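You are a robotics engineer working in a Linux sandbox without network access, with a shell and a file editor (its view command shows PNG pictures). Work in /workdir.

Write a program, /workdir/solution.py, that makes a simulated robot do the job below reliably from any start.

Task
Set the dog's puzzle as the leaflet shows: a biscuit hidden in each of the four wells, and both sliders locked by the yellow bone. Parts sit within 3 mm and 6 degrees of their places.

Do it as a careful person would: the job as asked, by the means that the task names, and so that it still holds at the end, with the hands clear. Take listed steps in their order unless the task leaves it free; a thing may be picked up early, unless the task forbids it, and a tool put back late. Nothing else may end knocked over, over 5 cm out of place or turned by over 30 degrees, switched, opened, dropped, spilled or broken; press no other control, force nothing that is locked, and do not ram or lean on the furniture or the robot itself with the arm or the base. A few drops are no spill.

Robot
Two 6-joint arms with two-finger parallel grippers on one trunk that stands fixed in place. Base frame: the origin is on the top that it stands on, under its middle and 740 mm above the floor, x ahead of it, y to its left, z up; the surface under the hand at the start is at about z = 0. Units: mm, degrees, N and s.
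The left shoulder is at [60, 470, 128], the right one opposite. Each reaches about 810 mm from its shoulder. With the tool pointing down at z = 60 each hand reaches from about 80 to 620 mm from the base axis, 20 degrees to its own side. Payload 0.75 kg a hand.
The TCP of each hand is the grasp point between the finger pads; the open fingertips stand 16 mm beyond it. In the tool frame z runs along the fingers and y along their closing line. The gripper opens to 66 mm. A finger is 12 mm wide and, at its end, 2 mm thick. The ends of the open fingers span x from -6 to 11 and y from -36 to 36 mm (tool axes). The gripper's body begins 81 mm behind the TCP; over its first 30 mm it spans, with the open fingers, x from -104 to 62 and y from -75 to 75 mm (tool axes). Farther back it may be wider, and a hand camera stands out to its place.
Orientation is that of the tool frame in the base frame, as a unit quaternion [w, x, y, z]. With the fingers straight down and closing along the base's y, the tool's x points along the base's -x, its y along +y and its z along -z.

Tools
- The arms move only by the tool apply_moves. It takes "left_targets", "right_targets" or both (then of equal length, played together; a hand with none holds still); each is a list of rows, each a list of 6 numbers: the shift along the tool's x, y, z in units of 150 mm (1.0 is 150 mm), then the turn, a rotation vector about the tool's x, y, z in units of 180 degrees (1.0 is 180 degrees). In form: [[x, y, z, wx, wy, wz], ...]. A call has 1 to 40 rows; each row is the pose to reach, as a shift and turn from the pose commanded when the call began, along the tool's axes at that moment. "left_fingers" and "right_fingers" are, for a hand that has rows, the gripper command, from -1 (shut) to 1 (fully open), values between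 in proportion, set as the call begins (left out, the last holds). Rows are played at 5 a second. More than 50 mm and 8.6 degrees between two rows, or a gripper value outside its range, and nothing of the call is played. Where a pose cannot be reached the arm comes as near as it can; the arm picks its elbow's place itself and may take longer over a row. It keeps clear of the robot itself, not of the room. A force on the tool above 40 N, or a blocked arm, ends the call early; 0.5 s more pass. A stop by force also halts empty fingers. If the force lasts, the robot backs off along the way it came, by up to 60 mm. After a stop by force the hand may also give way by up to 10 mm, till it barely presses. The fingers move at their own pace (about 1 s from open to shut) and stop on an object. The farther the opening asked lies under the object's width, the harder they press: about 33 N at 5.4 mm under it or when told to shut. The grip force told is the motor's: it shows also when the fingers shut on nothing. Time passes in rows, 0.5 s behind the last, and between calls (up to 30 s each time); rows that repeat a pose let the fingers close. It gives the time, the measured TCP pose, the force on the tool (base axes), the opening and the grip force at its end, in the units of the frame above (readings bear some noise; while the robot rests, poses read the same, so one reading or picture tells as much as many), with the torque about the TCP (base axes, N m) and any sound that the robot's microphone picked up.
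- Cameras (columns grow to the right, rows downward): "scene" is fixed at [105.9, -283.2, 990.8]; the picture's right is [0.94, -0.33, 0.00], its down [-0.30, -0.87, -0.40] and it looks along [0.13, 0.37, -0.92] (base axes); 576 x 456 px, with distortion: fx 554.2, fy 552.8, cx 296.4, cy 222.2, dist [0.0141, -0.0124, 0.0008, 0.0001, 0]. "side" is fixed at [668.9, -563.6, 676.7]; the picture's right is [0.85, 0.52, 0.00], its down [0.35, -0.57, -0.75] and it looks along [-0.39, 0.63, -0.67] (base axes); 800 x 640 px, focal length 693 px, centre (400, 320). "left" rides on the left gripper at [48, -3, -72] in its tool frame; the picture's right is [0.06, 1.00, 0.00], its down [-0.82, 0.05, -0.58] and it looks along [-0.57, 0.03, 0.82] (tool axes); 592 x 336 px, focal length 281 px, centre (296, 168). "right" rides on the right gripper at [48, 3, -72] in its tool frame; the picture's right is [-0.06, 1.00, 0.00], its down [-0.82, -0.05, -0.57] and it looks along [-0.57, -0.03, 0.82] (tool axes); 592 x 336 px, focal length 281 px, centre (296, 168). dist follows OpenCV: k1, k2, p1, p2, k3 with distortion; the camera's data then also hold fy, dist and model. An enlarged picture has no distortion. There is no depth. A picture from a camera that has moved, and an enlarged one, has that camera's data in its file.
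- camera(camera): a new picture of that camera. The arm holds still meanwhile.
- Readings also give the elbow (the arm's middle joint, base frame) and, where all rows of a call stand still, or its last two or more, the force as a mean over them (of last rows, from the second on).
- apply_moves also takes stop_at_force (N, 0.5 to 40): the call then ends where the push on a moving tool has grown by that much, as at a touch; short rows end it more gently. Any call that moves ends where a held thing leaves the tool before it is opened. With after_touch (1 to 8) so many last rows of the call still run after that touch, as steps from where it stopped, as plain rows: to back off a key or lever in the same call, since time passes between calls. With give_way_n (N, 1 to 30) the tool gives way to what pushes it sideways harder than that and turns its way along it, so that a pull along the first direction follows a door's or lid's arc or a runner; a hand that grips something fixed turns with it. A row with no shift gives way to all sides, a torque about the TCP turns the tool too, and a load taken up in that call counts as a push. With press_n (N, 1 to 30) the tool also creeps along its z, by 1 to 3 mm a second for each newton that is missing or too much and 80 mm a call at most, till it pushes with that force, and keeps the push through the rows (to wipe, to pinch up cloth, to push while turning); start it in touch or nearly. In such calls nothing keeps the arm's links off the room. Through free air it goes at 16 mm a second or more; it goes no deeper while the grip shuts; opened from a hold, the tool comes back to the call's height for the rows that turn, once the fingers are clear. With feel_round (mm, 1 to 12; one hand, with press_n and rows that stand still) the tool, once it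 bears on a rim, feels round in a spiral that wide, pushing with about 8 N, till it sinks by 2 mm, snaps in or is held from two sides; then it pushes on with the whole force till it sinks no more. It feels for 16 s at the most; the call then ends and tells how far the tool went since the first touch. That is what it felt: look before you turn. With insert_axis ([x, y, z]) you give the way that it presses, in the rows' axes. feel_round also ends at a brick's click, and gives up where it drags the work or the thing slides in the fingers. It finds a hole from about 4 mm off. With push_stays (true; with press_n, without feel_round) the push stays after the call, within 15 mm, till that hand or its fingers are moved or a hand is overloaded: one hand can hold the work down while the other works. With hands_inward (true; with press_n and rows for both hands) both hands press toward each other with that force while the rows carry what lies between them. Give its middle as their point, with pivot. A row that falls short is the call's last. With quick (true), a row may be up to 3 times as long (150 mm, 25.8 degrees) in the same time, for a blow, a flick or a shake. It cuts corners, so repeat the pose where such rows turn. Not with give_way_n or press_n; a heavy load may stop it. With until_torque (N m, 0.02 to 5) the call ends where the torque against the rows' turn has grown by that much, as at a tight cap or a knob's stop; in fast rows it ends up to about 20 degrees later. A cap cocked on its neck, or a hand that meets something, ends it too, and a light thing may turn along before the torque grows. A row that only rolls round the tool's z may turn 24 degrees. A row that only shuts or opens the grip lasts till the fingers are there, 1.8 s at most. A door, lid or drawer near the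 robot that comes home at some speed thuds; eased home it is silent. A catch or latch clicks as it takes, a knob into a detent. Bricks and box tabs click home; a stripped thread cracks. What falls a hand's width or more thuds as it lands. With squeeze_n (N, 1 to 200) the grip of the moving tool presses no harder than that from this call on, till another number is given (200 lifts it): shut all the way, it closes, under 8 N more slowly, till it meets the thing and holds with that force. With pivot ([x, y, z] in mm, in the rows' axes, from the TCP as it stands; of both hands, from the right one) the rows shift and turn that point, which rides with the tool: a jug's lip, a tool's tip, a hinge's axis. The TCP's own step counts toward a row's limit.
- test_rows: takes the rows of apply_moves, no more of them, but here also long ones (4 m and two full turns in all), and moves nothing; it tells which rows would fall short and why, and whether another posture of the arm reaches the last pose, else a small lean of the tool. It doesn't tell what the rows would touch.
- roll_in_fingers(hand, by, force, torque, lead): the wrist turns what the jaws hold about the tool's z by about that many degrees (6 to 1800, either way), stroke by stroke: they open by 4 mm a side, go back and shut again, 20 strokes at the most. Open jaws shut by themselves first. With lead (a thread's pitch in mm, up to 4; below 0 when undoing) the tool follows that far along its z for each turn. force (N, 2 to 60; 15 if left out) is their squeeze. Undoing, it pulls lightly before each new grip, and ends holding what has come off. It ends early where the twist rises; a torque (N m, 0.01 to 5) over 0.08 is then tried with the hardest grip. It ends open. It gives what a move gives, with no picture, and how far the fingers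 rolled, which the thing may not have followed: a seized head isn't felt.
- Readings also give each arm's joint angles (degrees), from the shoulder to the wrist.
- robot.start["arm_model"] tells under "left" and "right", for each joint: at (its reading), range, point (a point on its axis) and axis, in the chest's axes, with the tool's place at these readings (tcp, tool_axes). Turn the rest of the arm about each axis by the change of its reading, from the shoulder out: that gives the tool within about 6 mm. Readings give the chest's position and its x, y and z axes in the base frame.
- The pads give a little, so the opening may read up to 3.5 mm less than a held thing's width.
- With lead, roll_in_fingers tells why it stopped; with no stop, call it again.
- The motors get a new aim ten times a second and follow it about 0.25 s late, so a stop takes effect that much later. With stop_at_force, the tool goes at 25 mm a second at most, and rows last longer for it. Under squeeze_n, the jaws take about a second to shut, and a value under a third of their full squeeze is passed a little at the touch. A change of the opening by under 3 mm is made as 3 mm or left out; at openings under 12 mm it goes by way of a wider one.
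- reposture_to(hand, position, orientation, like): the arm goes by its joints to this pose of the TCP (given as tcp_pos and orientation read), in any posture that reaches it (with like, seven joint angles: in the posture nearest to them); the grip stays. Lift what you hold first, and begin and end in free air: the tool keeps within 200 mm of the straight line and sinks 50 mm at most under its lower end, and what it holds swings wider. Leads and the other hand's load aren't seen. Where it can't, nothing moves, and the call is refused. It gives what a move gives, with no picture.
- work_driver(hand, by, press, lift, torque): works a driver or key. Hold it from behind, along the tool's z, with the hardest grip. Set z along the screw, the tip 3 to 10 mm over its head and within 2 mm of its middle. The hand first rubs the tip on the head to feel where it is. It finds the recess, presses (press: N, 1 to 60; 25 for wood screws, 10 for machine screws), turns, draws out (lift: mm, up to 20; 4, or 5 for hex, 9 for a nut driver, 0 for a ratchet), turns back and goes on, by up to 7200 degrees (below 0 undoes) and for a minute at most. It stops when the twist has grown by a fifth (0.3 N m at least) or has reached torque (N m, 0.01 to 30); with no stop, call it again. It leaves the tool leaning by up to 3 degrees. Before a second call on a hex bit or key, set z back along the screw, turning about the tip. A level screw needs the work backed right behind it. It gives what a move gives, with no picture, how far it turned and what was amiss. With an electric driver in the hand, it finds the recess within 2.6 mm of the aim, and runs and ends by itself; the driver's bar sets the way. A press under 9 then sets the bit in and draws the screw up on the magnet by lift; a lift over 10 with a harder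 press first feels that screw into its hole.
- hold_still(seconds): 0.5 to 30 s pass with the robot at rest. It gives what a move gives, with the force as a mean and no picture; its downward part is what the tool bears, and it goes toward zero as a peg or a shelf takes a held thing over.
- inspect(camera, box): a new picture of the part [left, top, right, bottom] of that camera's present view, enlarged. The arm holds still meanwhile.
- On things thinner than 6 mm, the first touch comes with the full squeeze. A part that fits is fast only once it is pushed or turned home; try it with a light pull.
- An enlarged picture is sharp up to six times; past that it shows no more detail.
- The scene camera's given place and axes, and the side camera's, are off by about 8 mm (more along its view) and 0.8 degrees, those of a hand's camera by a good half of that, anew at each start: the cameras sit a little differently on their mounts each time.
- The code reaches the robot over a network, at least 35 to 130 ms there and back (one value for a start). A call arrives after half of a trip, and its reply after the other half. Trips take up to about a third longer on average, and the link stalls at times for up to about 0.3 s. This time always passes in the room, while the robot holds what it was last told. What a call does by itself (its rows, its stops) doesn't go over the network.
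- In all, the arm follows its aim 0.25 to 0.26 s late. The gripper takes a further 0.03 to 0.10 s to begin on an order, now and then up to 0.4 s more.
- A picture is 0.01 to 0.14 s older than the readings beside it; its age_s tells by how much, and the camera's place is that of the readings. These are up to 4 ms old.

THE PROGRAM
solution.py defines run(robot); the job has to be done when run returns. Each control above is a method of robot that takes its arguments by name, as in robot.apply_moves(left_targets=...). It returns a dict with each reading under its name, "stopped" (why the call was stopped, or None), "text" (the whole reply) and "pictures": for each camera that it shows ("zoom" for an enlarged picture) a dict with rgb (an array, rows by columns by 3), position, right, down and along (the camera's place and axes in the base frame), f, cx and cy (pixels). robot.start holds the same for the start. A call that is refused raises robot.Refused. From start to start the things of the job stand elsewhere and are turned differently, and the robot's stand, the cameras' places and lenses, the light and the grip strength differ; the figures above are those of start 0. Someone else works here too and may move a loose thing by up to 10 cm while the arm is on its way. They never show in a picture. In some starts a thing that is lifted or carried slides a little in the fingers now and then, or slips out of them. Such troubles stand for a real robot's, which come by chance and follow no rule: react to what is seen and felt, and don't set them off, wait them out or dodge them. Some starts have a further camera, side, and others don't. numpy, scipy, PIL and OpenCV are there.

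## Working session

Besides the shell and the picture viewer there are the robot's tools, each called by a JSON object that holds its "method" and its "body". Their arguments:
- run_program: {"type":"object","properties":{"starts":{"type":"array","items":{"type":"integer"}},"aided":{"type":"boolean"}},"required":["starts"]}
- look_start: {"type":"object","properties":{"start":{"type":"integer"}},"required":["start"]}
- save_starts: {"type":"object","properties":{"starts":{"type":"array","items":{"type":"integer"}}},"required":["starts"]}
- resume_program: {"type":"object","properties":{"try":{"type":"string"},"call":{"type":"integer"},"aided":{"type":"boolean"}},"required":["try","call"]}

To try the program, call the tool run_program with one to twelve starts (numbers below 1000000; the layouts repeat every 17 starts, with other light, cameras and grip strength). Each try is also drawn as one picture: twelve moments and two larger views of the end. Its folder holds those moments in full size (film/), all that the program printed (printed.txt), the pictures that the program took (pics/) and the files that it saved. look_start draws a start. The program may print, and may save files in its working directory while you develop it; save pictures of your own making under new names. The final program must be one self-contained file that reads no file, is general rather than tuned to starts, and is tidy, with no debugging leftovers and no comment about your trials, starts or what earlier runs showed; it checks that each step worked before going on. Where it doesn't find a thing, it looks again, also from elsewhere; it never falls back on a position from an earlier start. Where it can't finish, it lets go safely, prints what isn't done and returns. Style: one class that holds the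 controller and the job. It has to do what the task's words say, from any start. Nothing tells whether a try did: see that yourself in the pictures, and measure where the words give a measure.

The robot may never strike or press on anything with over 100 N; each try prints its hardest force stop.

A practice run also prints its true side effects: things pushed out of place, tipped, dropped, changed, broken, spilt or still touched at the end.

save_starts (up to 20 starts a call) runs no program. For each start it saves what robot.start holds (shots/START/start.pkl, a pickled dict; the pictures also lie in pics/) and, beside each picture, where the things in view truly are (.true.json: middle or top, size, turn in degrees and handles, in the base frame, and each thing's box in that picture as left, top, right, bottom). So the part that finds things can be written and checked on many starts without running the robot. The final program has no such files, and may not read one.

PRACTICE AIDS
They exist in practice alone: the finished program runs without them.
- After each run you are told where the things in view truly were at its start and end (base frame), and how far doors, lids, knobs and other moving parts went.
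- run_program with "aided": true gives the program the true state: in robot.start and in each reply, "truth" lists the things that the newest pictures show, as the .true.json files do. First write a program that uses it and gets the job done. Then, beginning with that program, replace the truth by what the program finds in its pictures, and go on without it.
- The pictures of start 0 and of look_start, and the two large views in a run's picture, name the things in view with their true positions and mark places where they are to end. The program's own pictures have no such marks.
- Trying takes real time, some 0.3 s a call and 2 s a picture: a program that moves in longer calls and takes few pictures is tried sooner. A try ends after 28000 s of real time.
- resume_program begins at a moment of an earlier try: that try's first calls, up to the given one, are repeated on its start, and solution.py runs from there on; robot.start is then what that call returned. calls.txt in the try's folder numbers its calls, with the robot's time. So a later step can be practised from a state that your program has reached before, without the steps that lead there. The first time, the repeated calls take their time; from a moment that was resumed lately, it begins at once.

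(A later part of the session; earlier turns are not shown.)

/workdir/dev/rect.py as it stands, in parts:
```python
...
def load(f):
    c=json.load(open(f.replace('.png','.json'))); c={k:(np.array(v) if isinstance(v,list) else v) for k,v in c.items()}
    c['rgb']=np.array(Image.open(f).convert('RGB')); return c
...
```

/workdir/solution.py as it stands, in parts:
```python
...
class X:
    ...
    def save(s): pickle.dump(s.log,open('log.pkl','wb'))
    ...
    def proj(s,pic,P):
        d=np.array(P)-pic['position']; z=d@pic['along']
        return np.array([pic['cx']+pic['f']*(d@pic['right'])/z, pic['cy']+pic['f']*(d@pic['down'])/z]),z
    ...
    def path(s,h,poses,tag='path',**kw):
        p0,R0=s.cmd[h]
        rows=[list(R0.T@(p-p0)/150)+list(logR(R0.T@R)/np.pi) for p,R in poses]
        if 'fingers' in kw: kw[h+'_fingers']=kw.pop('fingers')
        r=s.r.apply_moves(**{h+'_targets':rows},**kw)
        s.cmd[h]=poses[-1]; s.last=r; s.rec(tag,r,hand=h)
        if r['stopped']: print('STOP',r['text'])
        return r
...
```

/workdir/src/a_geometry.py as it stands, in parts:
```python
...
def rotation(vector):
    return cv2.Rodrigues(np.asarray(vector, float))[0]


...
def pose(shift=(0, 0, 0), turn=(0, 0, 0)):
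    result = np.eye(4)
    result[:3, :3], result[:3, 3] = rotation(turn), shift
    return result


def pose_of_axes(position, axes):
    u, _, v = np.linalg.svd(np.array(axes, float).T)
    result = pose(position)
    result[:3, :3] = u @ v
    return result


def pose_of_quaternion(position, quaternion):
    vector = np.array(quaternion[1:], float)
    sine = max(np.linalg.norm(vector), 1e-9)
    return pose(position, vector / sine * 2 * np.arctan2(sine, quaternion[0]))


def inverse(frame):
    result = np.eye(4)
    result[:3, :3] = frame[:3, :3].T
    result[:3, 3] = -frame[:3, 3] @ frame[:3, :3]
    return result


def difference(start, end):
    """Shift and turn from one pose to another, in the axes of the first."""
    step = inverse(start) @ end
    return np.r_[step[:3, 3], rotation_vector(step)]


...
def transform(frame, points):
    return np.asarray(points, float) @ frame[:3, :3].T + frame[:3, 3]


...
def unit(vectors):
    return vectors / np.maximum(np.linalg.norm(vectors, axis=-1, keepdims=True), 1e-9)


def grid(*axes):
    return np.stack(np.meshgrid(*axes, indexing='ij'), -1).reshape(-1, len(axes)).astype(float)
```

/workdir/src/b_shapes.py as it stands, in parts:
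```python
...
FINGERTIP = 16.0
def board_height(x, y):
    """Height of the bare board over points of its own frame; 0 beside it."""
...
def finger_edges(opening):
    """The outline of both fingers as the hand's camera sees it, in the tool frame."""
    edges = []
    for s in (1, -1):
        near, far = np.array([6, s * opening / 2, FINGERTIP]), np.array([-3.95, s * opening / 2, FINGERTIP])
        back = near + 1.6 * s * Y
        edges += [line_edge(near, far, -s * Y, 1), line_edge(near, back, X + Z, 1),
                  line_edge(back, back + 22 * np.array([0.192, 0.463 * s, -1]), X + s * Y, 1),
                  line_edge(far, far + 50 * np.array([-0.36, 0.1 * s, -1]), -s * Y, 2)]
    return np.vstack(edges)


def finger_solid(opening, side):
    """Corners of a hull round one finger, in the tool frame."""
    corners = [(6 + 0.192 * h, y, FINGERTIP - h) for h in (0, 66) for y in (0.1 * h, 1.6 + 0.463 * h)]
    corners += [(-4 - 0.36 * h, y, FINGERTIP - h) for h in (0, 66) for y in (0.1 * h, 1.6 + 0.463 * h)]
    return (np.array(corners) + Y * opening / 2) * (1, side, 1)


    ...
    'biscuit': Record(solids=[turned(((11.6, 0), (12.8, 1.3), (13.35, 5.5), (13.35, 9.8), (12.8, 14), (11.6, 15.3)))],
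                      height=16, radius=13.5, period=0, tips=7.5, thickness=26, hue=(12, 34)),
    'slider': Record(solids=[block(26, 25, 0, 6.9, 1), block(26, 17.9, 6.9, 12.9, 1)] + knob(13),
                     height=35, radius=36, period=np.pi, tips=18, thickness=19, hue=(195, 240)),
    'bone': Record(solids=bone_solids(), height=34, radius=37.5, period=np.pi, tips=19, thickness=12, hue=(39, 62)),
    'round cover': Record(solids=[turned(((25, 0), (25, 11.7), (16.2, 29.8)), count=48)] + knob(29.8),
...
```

View /workdir/pics/m.png

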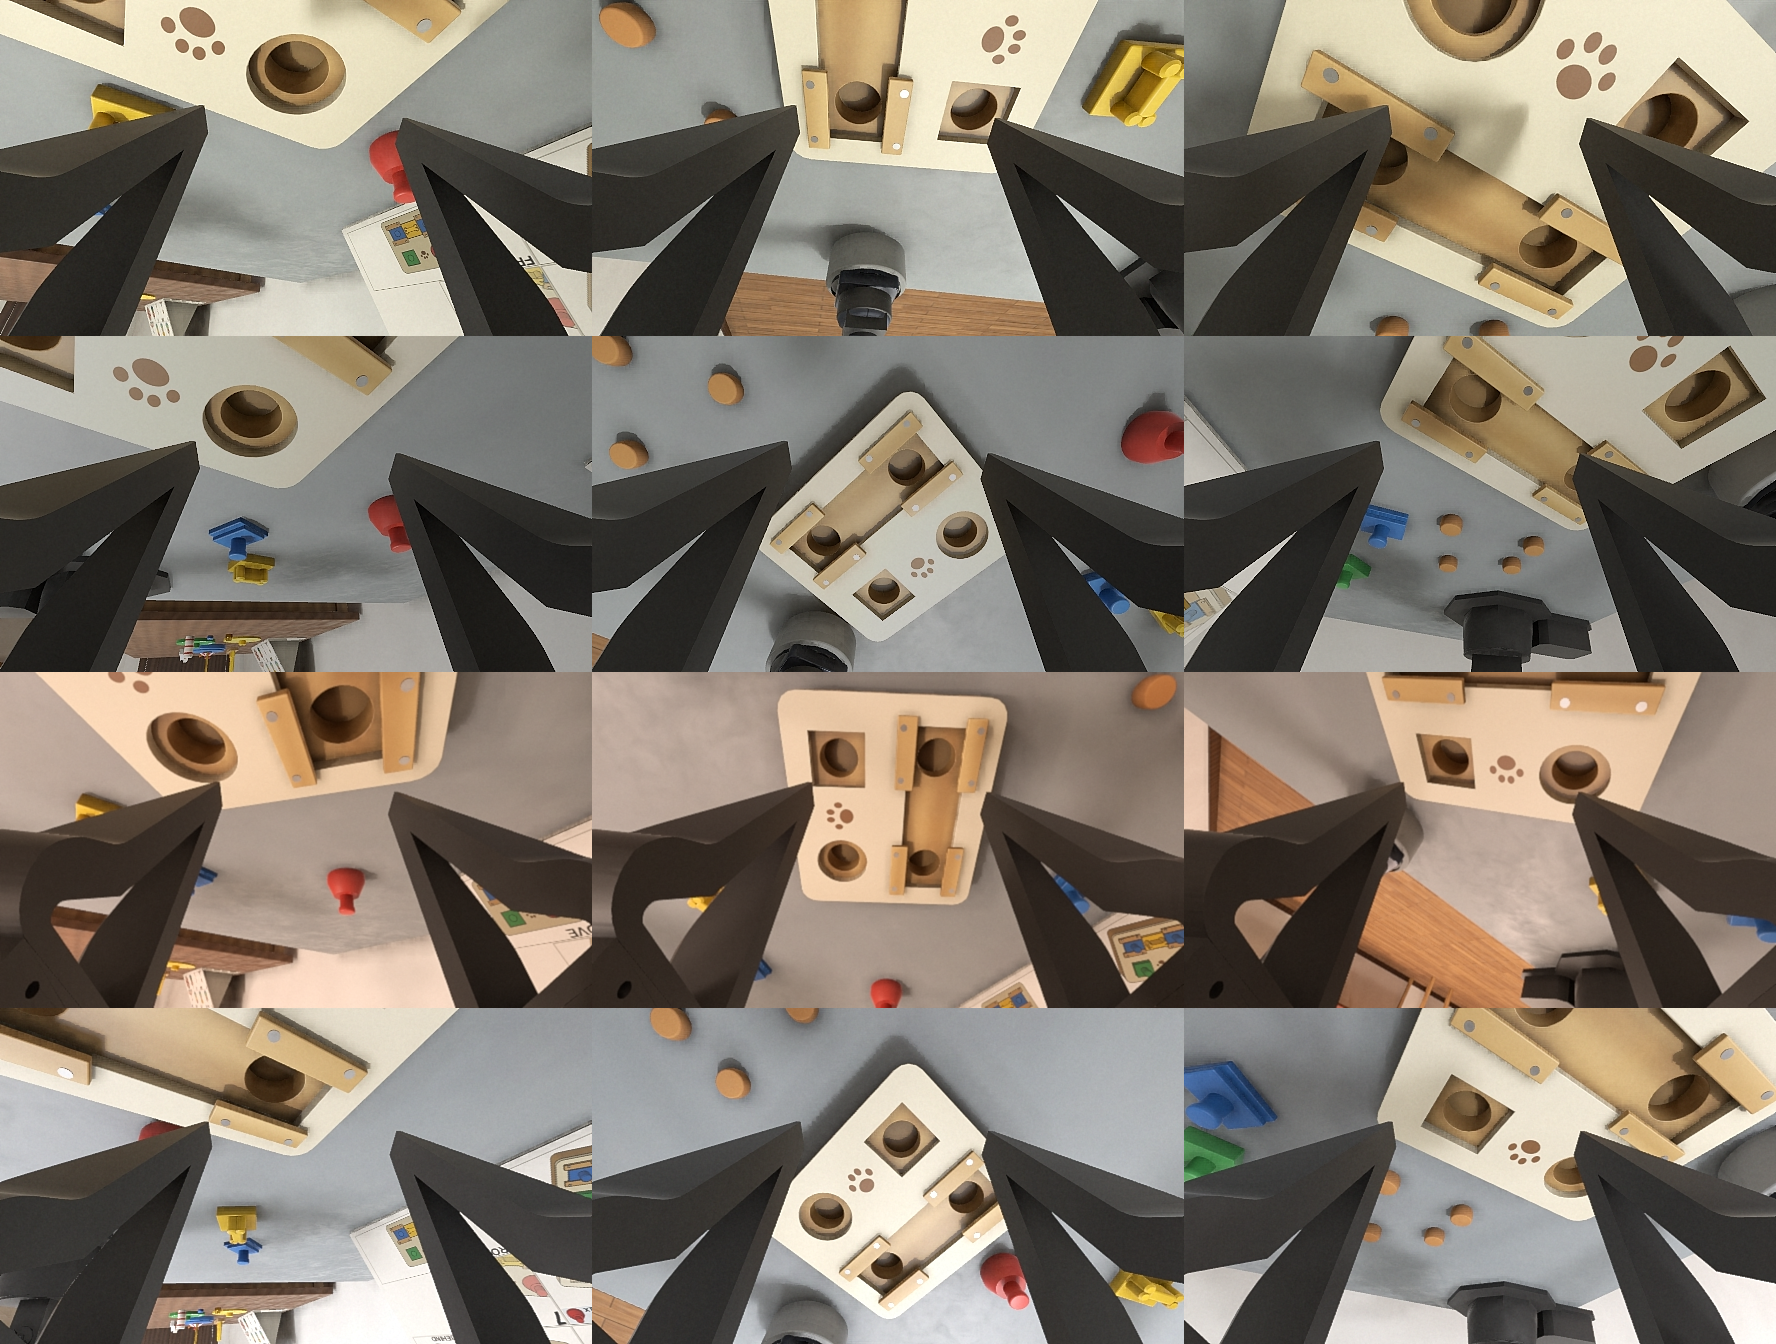

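```bash
cd /workdir && cat > src/c_vision.py <<'E'


# ---------------------------------------------------------------- pictures

def table_colour(picture):
    rgb = picture['rgb'].astype(np.float32)
    _, saturation, value = cv2.split(cv2.cvtColor(rgb / 255, cv2.COLOR_RGB2HSV))
    grey = (saturation < 0.3) & (value > 0.3) & (value < 0.75)
    return np.median(rgb[grey], 0) if grey.sum() > 500 else np.full(3, 135.0, np.float32)


def camera_pose(picture):
    return pose_of_axes(picture['position'], [picture['right'], picture['down'], picture['along']])


def view_of(picture, table, frame):
    """A picture with the table's colour scaled to (1, 1, 1), taken by a camera at frame."""
    rgb = cv2.GaussianBlur(picture['rgb'].astype(np.float32), (0, 0), 0.7) / table
    hue, saturation, value = cv2.split(cv2.cvtColor(rgb, cv2.COLOR_RGB2HSV))
    return Record(rgb=rgb, hue=np.where(hue > 300, hue - 360, hue), saturation=saturation, value=value, frame=frame,
                  f=picture['f'], centre=np.array([picture['cx'], picture['cy']]) - 0.5,
                  hidden=np.zeros(value.shape, np.uint8))


def project(view, frame, points):
    local = transform(inverse(view.frame) @ frame, points)
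    return view.centre + view.f * local[..., :2] / np.maximum(local[..., 2:], 1.0)


def on_plane(view, pixel, height):
    ray = view.frame[:3, :3] @ np.r_[(pixel - view.centre) / view.f, 1]
    return view.frame[:3, 3] + ray * (height - view.frame[2, 3]) / min(ray[2], -0.05)


def sample(image, pixels, outside=0):
    pixels = np.clip(pixels, -100, 5000).astype(np.float32)
    flat = pixels if pixels.ndim == 3 else pixels[None]
    values = cv2.remap(image, flat, None, cv2.INTER_LINEAR, borderMode=cv2.BORDER_CONSTANT, borderValue=(outside,) * 3)
    return values if pixels.ndim == 3 else values[0]


def silhouette(view, frame, solids, corner=(0, 0), shape=None):
    mask = np.zeros(shape or view.value.shape, np.uint8)
    for solid in solids:
        pixels = np.clip(project(view, frame, solid) - corner, -5000, 5000)
        cv2.fillConvexPoly(mask, cv2.convexHull((pixels * 8).astype(np.int32)), 1, cv2.LINE_8, 3)
    return mask


def grown(mask, pixels):
    return cv2.dilate(mask.astype(np.uint8), cv2.getStructuringElement(cv2.MORPH_ELLIPSE, (2 * pixels + 1,) * 2))


def robot_pixels(view):
    """Broad dark and grey patches, and what is known to be hidden."""
    dark = ((view.value < 0.5) & (view.saturation < 0.35)).astype(np.uint8)
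    return view.hidden | cv2.morphologyEx(dark, cv2.MORPH_OPEN, np.ones((5, 5), np.uint8))


def colour_mask(view, kind):
    return (view.hue > kind.hue[0]) & (view.hue < kind.hue[1]) & (view.saturation > 0.3) & (view.value > 0.2)


# ---------------------------------------------------------------- fitting shapes to edges

def edge_offsets(image, pixels, normals, reach, polar, least):
    """How far along each normal the nearest strong edge lies, and whether there is one."""
    steps = np.arange(-reach - 1, reach + 1.01, 0.5)
    line = pixels[:, None] + normals[:, None] * steps[:, None]
    aside = (normals[:, ::-1] * (1.2, -1.2))[:, None]
    profile = sum(sample(image, line + side * aside, np.nan) for side in (-1, 0, 1)) / 3
    slope = np.nan_to_num(profile[:, 2:] - profile[:, :-2]).reshape(len(pixels), len(steps) - 2, -1)
    strength = np.linalg.norm(slope, axis=2) * (slope.sum(2) * np.reshape(polar, (-1, 1)) >= 0)
    before, middle, after = strength[:, :-2], strength[:, 1:-1], strength[:, 2:]
    score = middle * (middle >= before) * (middle >= after) * np.exp(-0.8 * (steps[2:-2] / reach) ** 2)
    rows, best = np.arange(len(pixels)), score.argmax(1)
    a, b, c = before[rows, best], middle[rows, best], after[rows, best]
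    fine = np.clip(0.5 * (a - c) / np.minimum(a - 2 * b + c, -1e-6), -1, 1)
    return steps[2:-2][best] + 0.5 * fine, (score.max(1) > 0) & (b > least)


def edge_outline(view, frame, edges):
    points = edges[:, :3]
    pixels = project(view, frame, points)
    normals = unit(project(view, frame, points + 0.1 * edges[:, 3:6]) - pixels)[:, ::-1] * (1, -1)
    side = ((project(view, frame, points + 0.1 * edges[:, 6:9]) - pixels) * normals).sum(1)
    return points, pixels, normals * np.sign(side)[:, None], edges[:, 9]


def solid_outline(view, frame, solids):
    """Points on the outline of a union of convex solids, with normals that point into it."""
    hulls = []
    for solid in solids:
        pixels = project(view, frame, solid)
        ring = cv2.convexHull(pixels.astype(np.float32), returnPoints=False)[:, 0]
        sides = np.roll(pixels[ring], -1, 0) - pixels[ring]
        hulls.append((solid[ring], pixels[ring], np.linalg.norm(sides, axis=1), unit(sides)[:, ::-1] * (-1, 1)))
    spacing = max(2.0, max(hull[2].sum() for hull in hulls) / 160)
    points, normals = [], []
    for corners, _, lengths, inward in hulls:
        run = np.r_[0, np.cumsum(lengths)]
        at = np.arange(spacing / 2, run[-1], spacing)
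        side = np.searchsorted(run, at, 'right') - 1
        share = ((at - run[side]) / lengths[side])[:, None]
        ring = corners[side] * (1 - share) + np.roll(corners, -1, 0)[side] * share
        pixels, free = project(view, frame, ring), np.ones(len(ring), bool)
        for other, outline, _, other_inward in hulls:
            if other is not corners:
                free &= ((pixels[:, None] - outline) * other_inward).sum(2).min(1) < -0.3
        points.append(ring[free])
        normals.append(inward[side][free])
    points = np.vstack(points)
    return points, project(view, frame, points), np.vstack(normals), np.ones(len(points))


def fit_edges(view, image, outline, start, spread, reaches, least, hidden, prior=None):
    """The pose near start whose outline lies on the image's edges; spread is how far it may stray from the prior."""
    frame, prior, firmness = start, start if prior is None else prior, np.diag(1 / np.square(spread))
    fit = Record(pose=start, share=0.0, count=0, doubt=np.diag(np.square(spread)))
    for reach in reaches:
        points, pixels, normals, polar = outline(frame)
        seen = sample(hidden, pixels, 1) == 0 if len(points) else np.zeros(0, bool)
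        if seen.sum() < 8:
            return fit
        points, pixels, normals, polar = points[seen], pixels[seen], normals[seen], polar[seen]
        offsets, found = edge_offsets(image, pixels, normals, reach, polar, least)
        goals = pixels + normals * offsets[:, None]
        for _ in range(3):
            relative = inverse(view.frame) @ frame
            local = transform(relative, points)
            flat = local[:, :2] / local[:, 2:]
            misses = ((goals - view.centre - view.f * flat) * normals).sum(1)
            pull = (np.c_[normals, -(normals * flat).sum(1)] * view.f / local[:, 2:]) @ relative[:3, :3]
            jacobian = np.c_[pull, np.cross(points, pull)]
            weighted = jacobian.T * found / (1 + (misses / max(0.6, reach / 4)) ** 2)
            doubt = np.linalg.inv(weighted @ jacobian + firmness)
            step = doubt @ (weighted @ misses + firmness @ difference(frame, prior))
            frame = frame @ pose(step[:3], step[3:])
        agree = found & (abs(misses) < 1.2)
        fit = Record(pose=frame, share=agree.mean(), count=agree.sum(), doubt=doubt)
    return fit


def spread_of(flat, height, lean, turn):
    return np.array([flat, flat, height, lean * DEG, lean * DEG, turn * DEG])


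def fit_mount(view, opening):
    """The camera's true pose in the tool frame, from the outline of the fingers; view.frame is the given one."""
    edges, image = finger_edges(opening), np.minimum(view.rgb, 0.8)
    fits = [fit_edges(view, image, lambda frame: edge_outline(view, frame, edges), pose(view.frame[:3, 2] * depth),
                      spread_of(8, 8, 0.6, 0.6), (28, 20, 14, 10, 7, 5, 3, 2), 0.06, view.hidden, pose())
            for depth in (0, -8, 8)]
    return max(fits, key=lambda fit: fit.count)


# ---------------------------------------------------------------- the board

def fit_board(view, start, spread, reaches):
    ways = unit(transform(inverse(start), view.frame[:3, 3]) - BOARD_EDGES[:, :3])
    rays = BOARD_EDGES[:, None, :3] + ways[:, None] * np.arange(1.5, 30, 1.5)[:, None]
    edges = BOARD_EDGES[(board_height(rays[..., 0], rays[..., 1]) < rays[..., 2]).all(1)]
    coloured = (view.saturation > 0.35) & ((view.hue < 14) | (view.hue > 60))
    return fit_edges(view, view.rgb, lambda frame: edge_outline(view, frame, edges), start, spread, reaches, 0.03,
                     grown(robot_pixels(view) | coloured, 2))


def board_guesses(view, middle, span, count=3):
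    """The likeliest poses of the board within span of middle, from its pattern of cream and wood seen from above."""
    cell, half = 3.0, 50
    steps = np.arange(-half - int(span / cell), half + int(span / cell) + 1) * cell
    ground = np.c_[grid(steps, steps) + middle[:2], np.full(len(steps) ** 2, BOARD_TOP)]
    pixels = project(view, pose(), ground).reshape(len(steps), len(steps), 2)
    warmth = 1 - view.rgb[..., 2] / np.maximum(view.rgb[..., 0], 0.05)
    wood = (view.saturation > 0.3) & (view.hue > 18) & (view.hue < 42) & (view.value > 0.2)
    plain = (view.saturation < 0.3) & (view.value > 0.6)
    cream = plain * np.clip((warmth - 0.04) / 0.06, 0, 1) * np.clip((view.value - 0.85) / 0.3, 0, 1)
    layers = np.dstack([cream, wood, plain - cream]) * (robot_pixels(view) == 0)[..., None]
    plan = sample(layers.astype(np.float32), pixels)
    local = np.c_[grid(*[np.arange(-half, half + 1) * cell] * 2), np.zeros((2 * half + 1) ** 2)]
    found = []
    for yaw in np.arange(0, 360, 6) * DEG:
        x, y, _ = (local @ rotation(Z * yaw)).T
        height, rim = board_height(x, y), (abs(x) < 123) & (abs(y) < 110)
        pattern = np.select([height[:, None] == BOARD_TOP, height[:, None] > 0, rim[:, None]],
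                            [(1, -1.5, -1), (-1.5, 2, -1.5), (-2, -0.2, 0.3)], 0.0)
        score = cv2.matchTemplate(plan, pattern.reshape(2 * half + 1, -1, 3).astype(np.float32), cv2.TM_CCORR)
        i, j = np.unravel_index(score.argmax(), score.shape)
        found.append((score[i, j], pose((middle[0] + steps[i + half], middle[1] + steps[j + half], 0), Z * yaw)))
    guesses = []
    for score, frame in sorted(found, key=lambda item: -item[0]):
        gaps = [difference(frame, other) for other in guesses]
        if score > 0 and all(np.hypot(gap[0], gap[1]) > 25 or abs(gap[5]) > 20 * DEG for gap in gaps):
            guesses.append(frame)
    return guesses[:count]


def find_board(view, middle, span, spread):
    scale = view.f / np.linalg.norm(view.frame[:3, 3] - np.r_[middle[:2], BOARD_TOP])
    reaches = [max(2.0, min(reach * scale, 22)) for reach in (12, 9, 7, 5, 3.5, 2.5, 1.5, 1)]
    fits = [fit_board(view, guess, spread, reaches) for guess in board_guesses(view, middle, span)]
    fits = [fit for fit in fits if fit.share > 0.5 and fit.count > 80]
    return max(fits, key=lambda fit: fit.count * fit.share, default=None)
E
cat > build.py <<'E'
import glob,sys
def source(extra=()):
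    return ''.join(open(f).read() for f in sorted(glob.glob('/workdir/src/*.py')))+''.join('\n\n'+open(f).read() for f in extra)
if __name__=='__main__':
    s=source(sys.argv[1:]); compile(s,'solution.py','exec'); open('/workdir/solution.py','w').write(s); print(len(s.splitlines()),'lines')
E
cat > dev/lib.py <<'E'
import sys,pickle,glob,json,time
sys.path.insert(0,'/workdir')
import build
open('/workdir/dev/built.py','w').write(build.source())
from built import *
from PIL import Image
np.set_printoptions(precision=2,suppress=True,linewidth=200,sign=' ',floatmode='fixed')
def dots(im,pix,col=(255,0,0),r=14):
    for p in pix:
        if abs(p).max()<3000: cv2.circle(im,(int(p[0]*16),int(p[1]*16)),r,col,-1,cv2.LINE_AA,4)
    return im
def sheet(ims,cols=3,out='/workdir/pics/m.png',scale=1):
    h=max(i.shape[0] for i in ims); w=max(i.shape[1] for i in ims)
    W=Image.new('RGB',(w*cols,h*((len(ims)+cols-1)//cols)))
    for j,i in enumerate(ims): W.paste(Image.fromarray(i),((j%cols)*w,(j//cols)*h))
    if scale!=1: W=W.resize((int(W.width*scale),int(W.height*scale)),Image.LANCZOS)
    W.save(out)
def show(d): return np.r_[d[:3],d[3:]/DEG]
def truth(i):
    T={}
    for f in glob.glob(f'/workdir/shots/{i}/pics/*.true.json'):
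        for t in json.load(open(f))['things']: T[t['name'],tuple(t['centre'])]=t
    return list(T.values())
E
cat > dev/t_mount.py <<'E'
from lib import *
out=[]
for i in range(17):
    s=pickle.load(open(f'shots/{i}/start.pkl','rb'))
    for h in('left','right'):
        p=s['pictures'][h]; tool=pose_of_quaternion(s[h+'_tcp_pos'],s[h+'_orientation']); nom=inverse(tool)@camera_pose(p)
        v=view_of(p,table_colour(p),nom); t=time.time(); f=fit_mount(v,s[h+'_width']); m=inverse(f.pose)@nom
        print(i,h,nom[:3,3],m[:3,3]-nom[:3,3],show(difference(nom,m))[3:],round(f.share,2),f.count,round(time.time()-t,2)); out.append(m[:3,3]-nom[:3,3])
print(np.mean(out,0),np.std(out,0))
E
python3 dev/t_mount.py
```

```text
0 left [ 47.67  -3.13 -71.65] [-9.51 -1.15  4.66] [ 0.41 -0.44  0.41] 0.82 100 0.03
0 right [ 46.68   3.72 -71.86] [ 4.36 -0.29 -4.88] [ 0.02 -0.25 -0.04] 0.99 121 0.03
1 left [ 47.57  -3.42 -71.75] [-1.66  1.61  0.93] [ 0.46  0.04 -0.29] 1.0 122 0.03
1 right [ 46.47   3.13 -71.56] [ 0.21 -4.82  1.46] [-0.20 -0.16  0.22] 0.93 114 0.03
2 left [ 47.23  -3.03 -71.86] [-1.76 -0.81 -2.92] [ 0.24  0.40  0.05] 1.0 122 0.02
2 right [ 47.37   3.76 -71.55] [ 3.11 -0.55 -7.01] [ 0.15  0.09 -0.46] 0.99 121 0.02
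3 left [ 47.37  -3.42 -71.85] [-3.21  0.11  1.61] [-0.16  0.27 -0.13] 1.0 122 0.03
3 right [ 46.66   3.71 -71.46] [ 2.39  2.02 -3.02] [ 0.08 -0.60 -0.00] 1.0 122 0.03
4 left [ 47.43  -2.67 -72.05] [-6.16 -2.02  6.06] [ 0.34  0.04  0.13] 1.0 122 0.03
4 right [ 48.37   3.56 -71.74] [-3.74  4.58 -1.88] [-0.05 -0.10 -0.35] 1.0 122 0.03
5 left [ 46.11  -2.87 -69.84] [  3.55  -4.99 -11.57] [ 0.26  0.19  0.12] 1.0 122 0.03
5 right [ 48.33   3.64 -71.66] [-2.33  0.68  1.67] [ 0.02  0.09  0.02] 1.0 122 0.03
6 left [ 47.48  -3.24 -71.77] [-0.03 -1.22 -3.76] [ 0.31  0.42 -0.13] 1.0 122 0.03
6 right [ 47.17   3.73 -71.46] [-6.42 -0.47  7.24] [ 0.25  0.21  0.64] 0.99 121 0.03
7 left [ 48.07  -3.03 -71.76] [-3.59  1.07  7.17] [ 0.67  0.46 -0.05] 1.0 122 0.03
7 right [ 46.99   2.57 -71.83] [-3.26 -0.54  4.97] [ 0.23 -0.24  0.03] 0.96 117 0.03
8 left [ 46.93  -2.92 -71.94] [ 0.99 -2.97 -2.11] [ 0.06  0.22  0.56] 1.0 122 0.03
8 right [ 48.47   3.33 -71.86] [-1.78  2.76  2.83] [ 0.03 -0.51 -0.07] 1.0 122 0.03
9 left [ 47.17  -3.03 -72.07] [-2.07  7.10 -0.53] [-0.01  0.07 -0.15] 1.0 122 0.03
9 right [ 47.92   4.01 -71.83] [-3.71 -1.29  3.51] [ 0.16 -0.37  0.52] 0.98 120 0.03
10 left [ 47.63  -2.94 -71.96] [-10.48   4.89   5.88] [ 0.17 -0.11 -0.16] 0.78 95 0.03
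10 right [ 47.19   1.78 -71.73] [-3.52 -1.26  1.40] [ 0.40 -0.25 -0.06] 1.0 122 0.03
11 left [ 47.18  -2.62 -72.05] [ 3.86  2.26 -3.95] [ 0.52  0.21  0.06] 0.98 120 0.03
11 right [ 48.47   2.48 -71.74] [-2.07  2.87 -2.43] [-0.25 -0.40  0.19] 0.99 121 0.03
12 left [ 47.68  -2.72 -72.04] [-4.64 -2.80  1.00] [ 0.52  0.21 -0.30] 1.0 122 0.03
12 right [ 46.47   2.29 -71.16] [ 3.95  1.16 -9.61] [ 0.37 -0.34  0.40] 1.0 122 0.03
13 left [ 47.16  -3.03 -71.57] [ 1.43  8.22 -5.04] [ 0.31  0.28 -0.27] 1.0 122 0.03
13 right [ 47.83   3.76 -72.24] [-1.01 -0.30  1.48] [ 0.12 -0.53 -0.43] 0.98 120 0.02
14 left [ 47.08  -3.28 -71.86] [-0.42 -4.22 -0.69] [ 0.03  0.10 -0.05] 1.0 122 0.03
14 right [ 47.26   4.21 -71.96] [-1.20 -1.45  3.15] [-0.03 -0.15 -0.20] 0.98 120 0.02
15 left [ 47.83  -2.83 -71.74] [ 1.33 -3.19  1.03] [-0.23  0.15 -0.14] 1.0 122 0.02
15 right [ 47.03   1.67 -71.74] [-4.73  0.38 -3.71] [-0.15 -0.67  0.17] 1.0 122 0.03
16 left [ 47.36  -2.91 -71.75] [-8.66  4.55 12.12] [-0.36  0.33  0.20] 0.99 121 0.03
16 right [ 47.22   3.89 -71.58] [-4.11  8.32  2.23] [-0.47  0.07 -0.15] 0.95 116 0.02
[-1.91  0.54  0.21] [ 3.73  3.35  4.90]
```

```bash
cd /workdir && python3 - <<'E'
s=open('src/b_shapes.py').read()
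s=s.replace("np.array([6, s * opening / 2, FINGERTIP]), np.array([-3.95, s * opening / 2, FINGERTIP])","np.array([7.7, s * opening / 2, FINGERTIP]), np.array([-2.25, s * opening / 2, FINGERTIP])")
s=s.replace("(6 + 0.192 * h","(7.7 + 0.192 * h").replace("(-4 - 0.36 * h","(-2.3 - 0.36 * h")
s=s.replace("hue=(12, 34)","hue=(17, 35)").replace("hue=(39, 62)","hue=(37, 62)")
open('src/b_shapes.py','w').write(s)
E
cat > dev/t_mount2.py <<'E'
from lib import *
ims=[]
for i,h in ((0,'left'),(10,'left'),(1,'right'),(16,'right'),(16,'left'),(5,'left')):
    s=pickle.load(open(f'shots/{i}/start.pkl','rb'))
    p=s['pictures'][h]; tool=pose_of_quaternion(s[h+'_tcp_pos'],s[h+'_orientation']); nom=inverse(tool)@camera_pose(p)
    v=view_of(p,table_colour(p),nom); t=time.time(); f=fit_mount(v,s[h+'_width']); m=inverse(f.pose)@nom
    print(i,h,nom[:3,3],m[:3,3]-nom[:3,3],show(difference(nom,m))[3:],round(f.share,2),f.count,show(np.sqrt(np.diag(f.doubt))))
    ims.append(dots(p['rgb'].copy(),project(v,f.pose,finger_edges(s[h+'_width'])[:,:3])))
sheet(ims)
E
python3 dev/t_mount2.py
```

```text
0 left [ 47.67  -3.13 -71.65] [-7.81 -1.15  4.65] [ 0.42 -0.44  0.41] 0.82 100 [ 0.06  0.10  0.20  0.18  0.21  0.19]
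10 left [ 47.63  -2.94 -71.96] [-8.31  5.91  6.77] [-0.08 -0.68  0.39] 0.76 93 [ 0.06  0.10  0.23  0.18  0.22  0.18]
1 right [ 46.47   3.13 -71.56] [ 1.91 -4.82  1.46] [-0.20 -0.16  0.22] 0.93 114 [ 0.06  0.08  0.17  0.18  0.23  0.14]
16 right [ 47.22   3.89 -71.58] [-2.41  8.32  2.23] [-0.47  0.07 -0.15] 0.95 116 [ 0.06  0.07  0.16  0.17  0.21  0.13]
16 left [ 47.36  -2.91 -71.75] [-6.96  4.55 12.12] [-0.36  0.33  0.20] 0.99 121 [ 0.04  0.06  0.12  0.15  0.18  0.10]
5 left [ 46.11  -2.87 -69.84] [  5.25  -4.99 -11.57] [ 0.26  0.19  0.12] 1.0 122 [ 0.07  0.08  0.20  0.20  0.26  0.14]
```

View /workdir/pics/m.png

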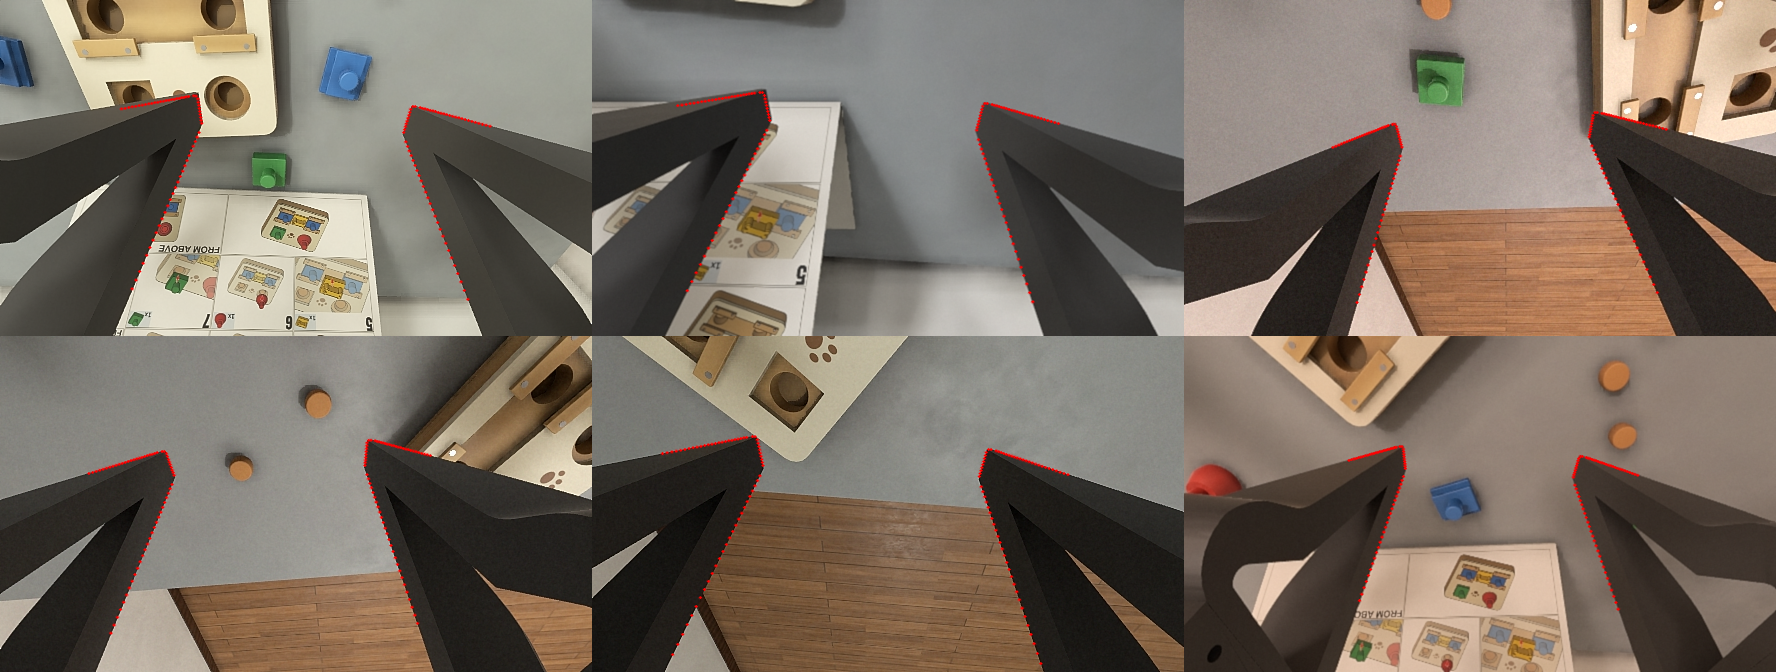

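```bash
cd /workdir && cat > dev/t_mount3.py <<'E'
from lib import *
ims=[]
for i,h in ((0,'left'),(10,'left'),(16,'left'),(5,'left')):
    s=pickle.load(open(f'shots/{i}/start.pkl','rb'))
    p=s['pictures'][h]; tool=pose_of_quaternion(s[h+'_tcp_pos'],s[h+'_orientation']); nom=inverse(tool)@camera_pose(p)
    v=view_of(p,table_colour(p),nom); t=time.time(); f=fit_mount(v,s[h+'_width']); m=inverse(f.pose)@nom
    pix=project(v,f.pose,finger_edges(s[h+'_width'])[:,:3]); o=(pix[0]-(110,25)).astype(int)
    im=cv2.resize(p['rgb'][o[1]:o[1]+80,o[0]:o[0]+130],None,fx=6,fy=6,interpolation=cv2.INTER_CUBIC); im=np.clip(im*1.5,0,255).astype(np.uint8)
    ims.append(dots(im,(pix-o+.5)*6-.5,r=24))
sheet(ims,2)
E
python3 dev/t_mount3.py
```

```text
(no output)
```

View /workdir/pics/m.png

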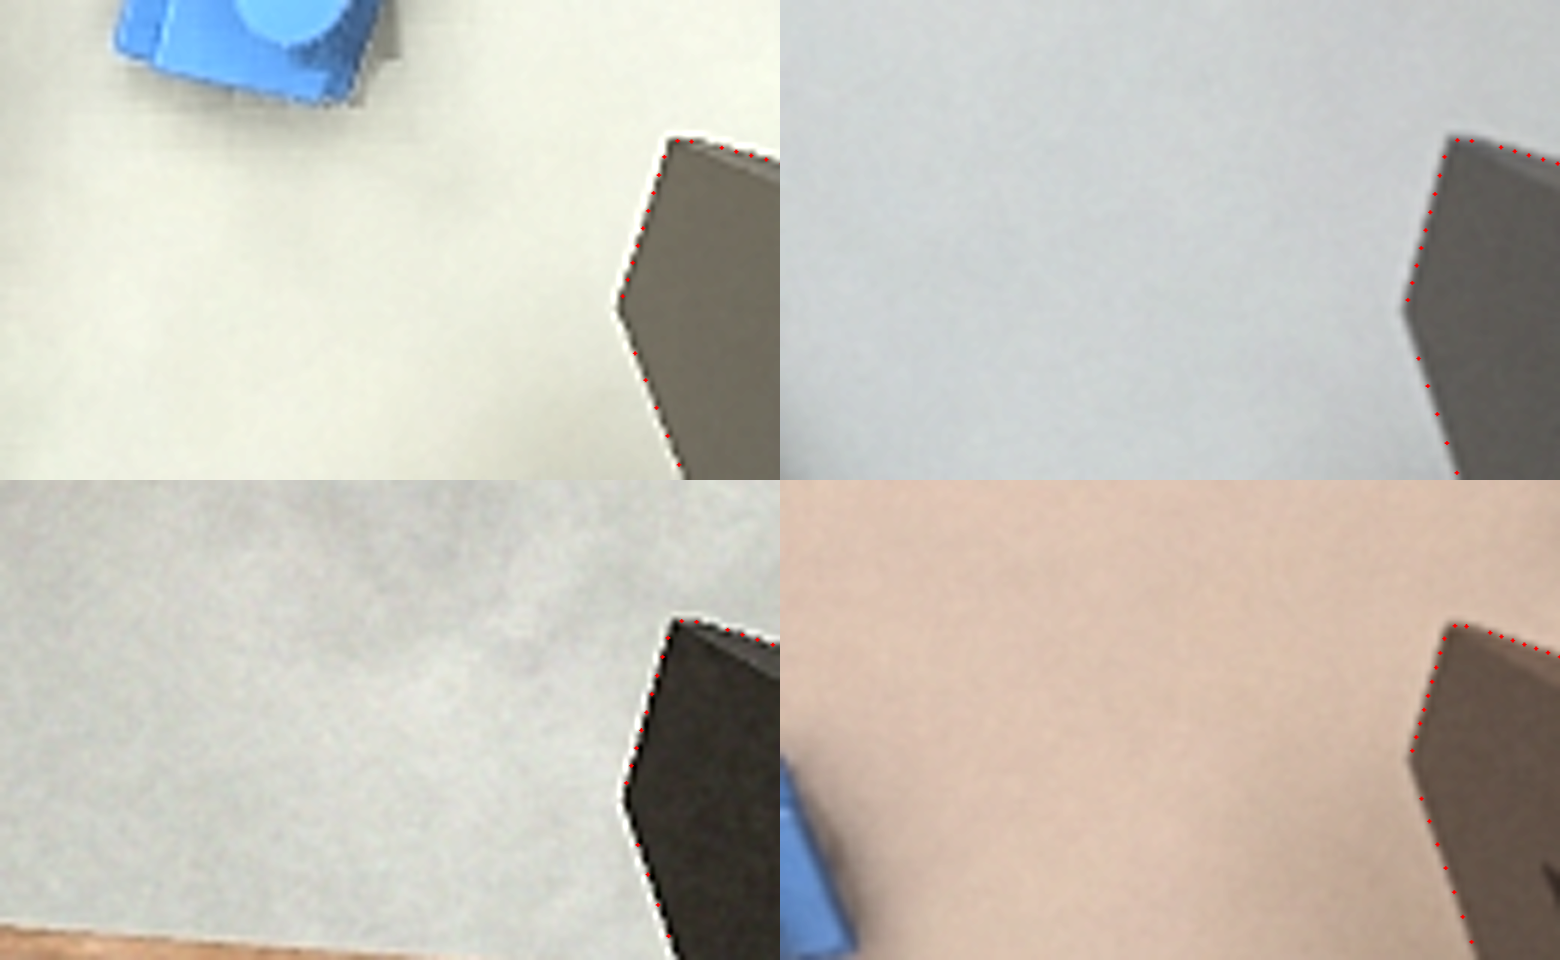

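```bash
cd /workdir && sed -i 's/o=(pix\[0\]-(110,25))/o=(pix[61]-(110,25))/' dev/t_mount3.py && python3 dev/t_mount3.py
```

```text
(no output)
```

View /workdir/pics/m.png

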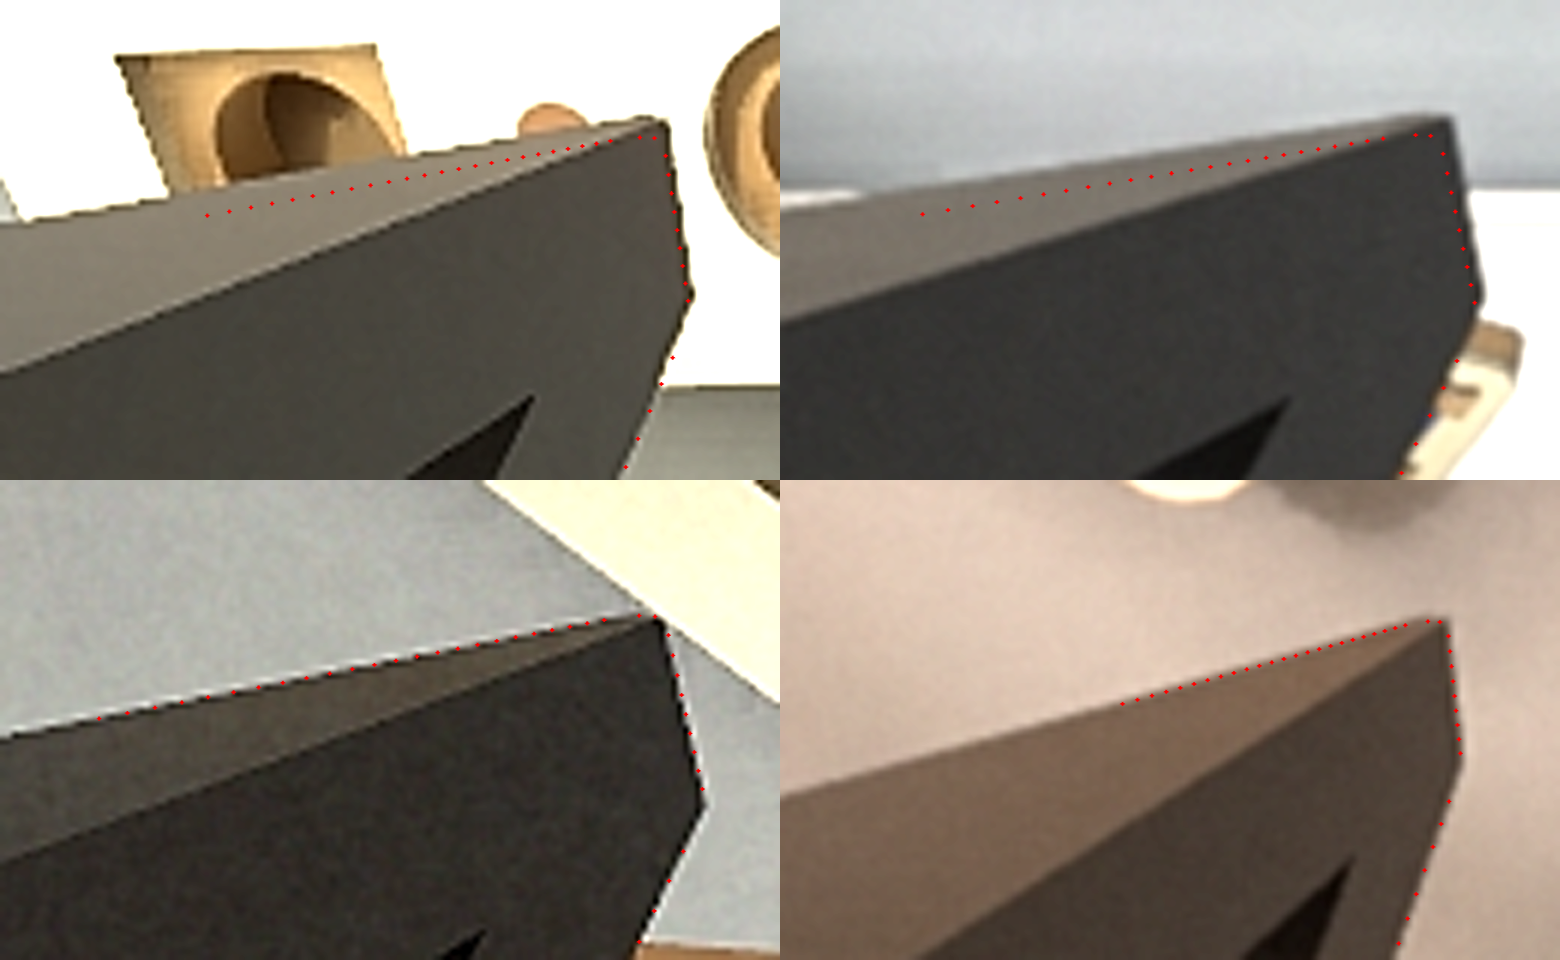

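```bash
cd /workdir && python3 - <<'E'
s=open('src/c_vision.py').read()
old=s[s.index("    edges, image = finger_edges(opening)"):s.index("    return max(fits, key=lambda fit: fit.count)")]
new='''    edges = finger_edges(opening)
    fits = [fit_edges(view, view.rgb, lambda frame: edge_outline(view, frame, edges), pose(view.frame[:3, :3] @ shift),
                      spread_of(8, 8, 0.6, 0.6), (24, 16, 12, 9, 7, 5, 3, 2, 2), 0.06, view.hidden, pose())
            for shift in grid((0,), (-6, 0, 6), (-8, 0, 8))]
'''
s=s.replace(old,new)
open('src/c_vision.py','w').write(s)
E
python3 dev/t_mount.py | awk '{print $1,$2,$(NF-2),$(NF-1),$NF}' | tr '\n' ';'; python3 dev/t_mount.py | tail -1
cat > dev/t_board005.py <<'E'
from lib import *
out={}; ims=[]
for run in sorted(glob.glob('runs/005_*')):
    log=pickle.load(open(run+'/log.pkl','rb')); s=log[0]; b=[t for t in s['truth'] if 'board' in t['name']][0]; B=pose((*b['centre'][:2],0),Z*b['yaw']*DEG)
    for h in('left','right'):
        p=s['pics'][h]; tool=pose_of_quaternion(s[h+'_tcp_pos'],s[h+'_orientation']); nom=inverse(tool)@camera_pose(p); tb=table_colour(p)
        M=inverse(fit_mount(view_of(p,tb,nom),s[h+'_width']).pose)@nom; rows=[]; t0=time.time(); bad=0
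        for i,d in enumerate(log):
            if d['tag']=='picpose' and d['cam']==h:
                r=log[i-1]; tool=pose_of_quaternion(r[h+'_tcp_pos'],r[h+'_orientation']); v=view_of(d['pics'][h],tb,tool@M)
                v.hidden=silhouette(v,tool,[finger_solid(r[h+'_width'],k) for k in(1,-1)])
                f=find_board(v,B[:3,3],60,spread_of(30,15,4,8))
                if f is None: bad+=1; ims.append(d['pics'][h]['rgb']); continue
                rows.append(dict(q=np.array(r[h+'_joint angles'])[[0,1,3,4,5,6]]*DEG,read=tool,seen=inverse(tool)@f.pose,doubt=f.doubt,share=f.share,count=f.count,force=r[h+'_ft_force']))
        print(run,h,len(rows),bad,np.percentile([r['share'] for r in rows],[0,50]),np.percentile([r['count'] for r in rows],[0,50]),(time.time()-t0)/22)
        out[run,h]=dict(rows=rows,B=B,model=s['arm_model'][h],chest=s['chest position'])
pickle.dump(out,open('dev/b005.pkl','wb'))
if ims: sheet(ims[:12])
E
python3 dev/t_board005.py
```

```text
0 left 0.94 115 0.07;0 right 0.99 121 0.07;1 left 1.0 122 0.07;1 right 0.94 115 0.07;2 left 1.0 122 0.07;2 right 0.99 121 0.07;3 left 0.99 121 0.07;3 right 1.0 122 0.07;4 left 1.0 122 0.07;4 right 1.0 122 0.07;5 left 1.0 122 0.07;5 right 1.0 122 0.06;6 left 0.99 121 0.07;6 right 0.99 121 0.07;7 left 1.0 122 0.06;7 right 0.95 116 0.07;8 left 1.0 122 0.07;8 right 0.99 121 0.06;9 left 1.0 122 0.07;9 right 0.98 119 0.07;10 left 1.0 122 0.07;10 right 1.0 122 0.07;11 left 0.97 118 0.07;11 right 0.99 121 0.07;12 left 0.99 121 0.07;12 right 1.0 122 0.07;13 left 1.0 122 0.07;13 right 0.98 120 0.07;14 left 1.0 122 0.07;14 right 0.98 120 0.07;15 left 1.0 122 0.06;15 right 1.0 122 0.07;16 left 0.99 121 0.07;16 right 0.95 116 0.07;[ 0.02 3.76 3.40 4.92];[ 0.02  0.41 -0.10] [ 3.76  3.40  4.92]
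runs/005_start12 left 22 0 [ 0.96  0.98] [ 277.00  492.00] 0.21644644303755325
runs/005_start12 right 21 1 [ 0.95  0.98] [ 311.00  485.00] 0.21792294762351297
runs/005_start15 left 22 0 [ 0.95  0.98] [ 306.00  490.00] 0.2118903940374201
runs/005_start15 right 22 0 [ 0.92  0.96] [ 177.00  339.50] 0.21016142585060812
runs/005_start3 left 22 0 [ 0.97  0.98] [ 106.00  484.00] 0.20437425916845148
runs/005_start3 right 22 0 [ 0.94  0.98] [ 292.00  417.00] 0.2102527293291959
runs/005_start5 left 21 1 [ 0.93  0.98] [ 318.00  479.00] 0.20734264633872293
runs/005_start5 right 20 2 [ 0.93  0.98] [ 110.00  431.50] 0.2011742049997503
runs/005_start8 left 22 0 [ 0.95  0.98] [ 197.00  531.50] 0.21315241943706165
runs/005_start8 right 22 0 [ 0.97  0.98] [ 221.00  452.00] 0.2191303318197077
```

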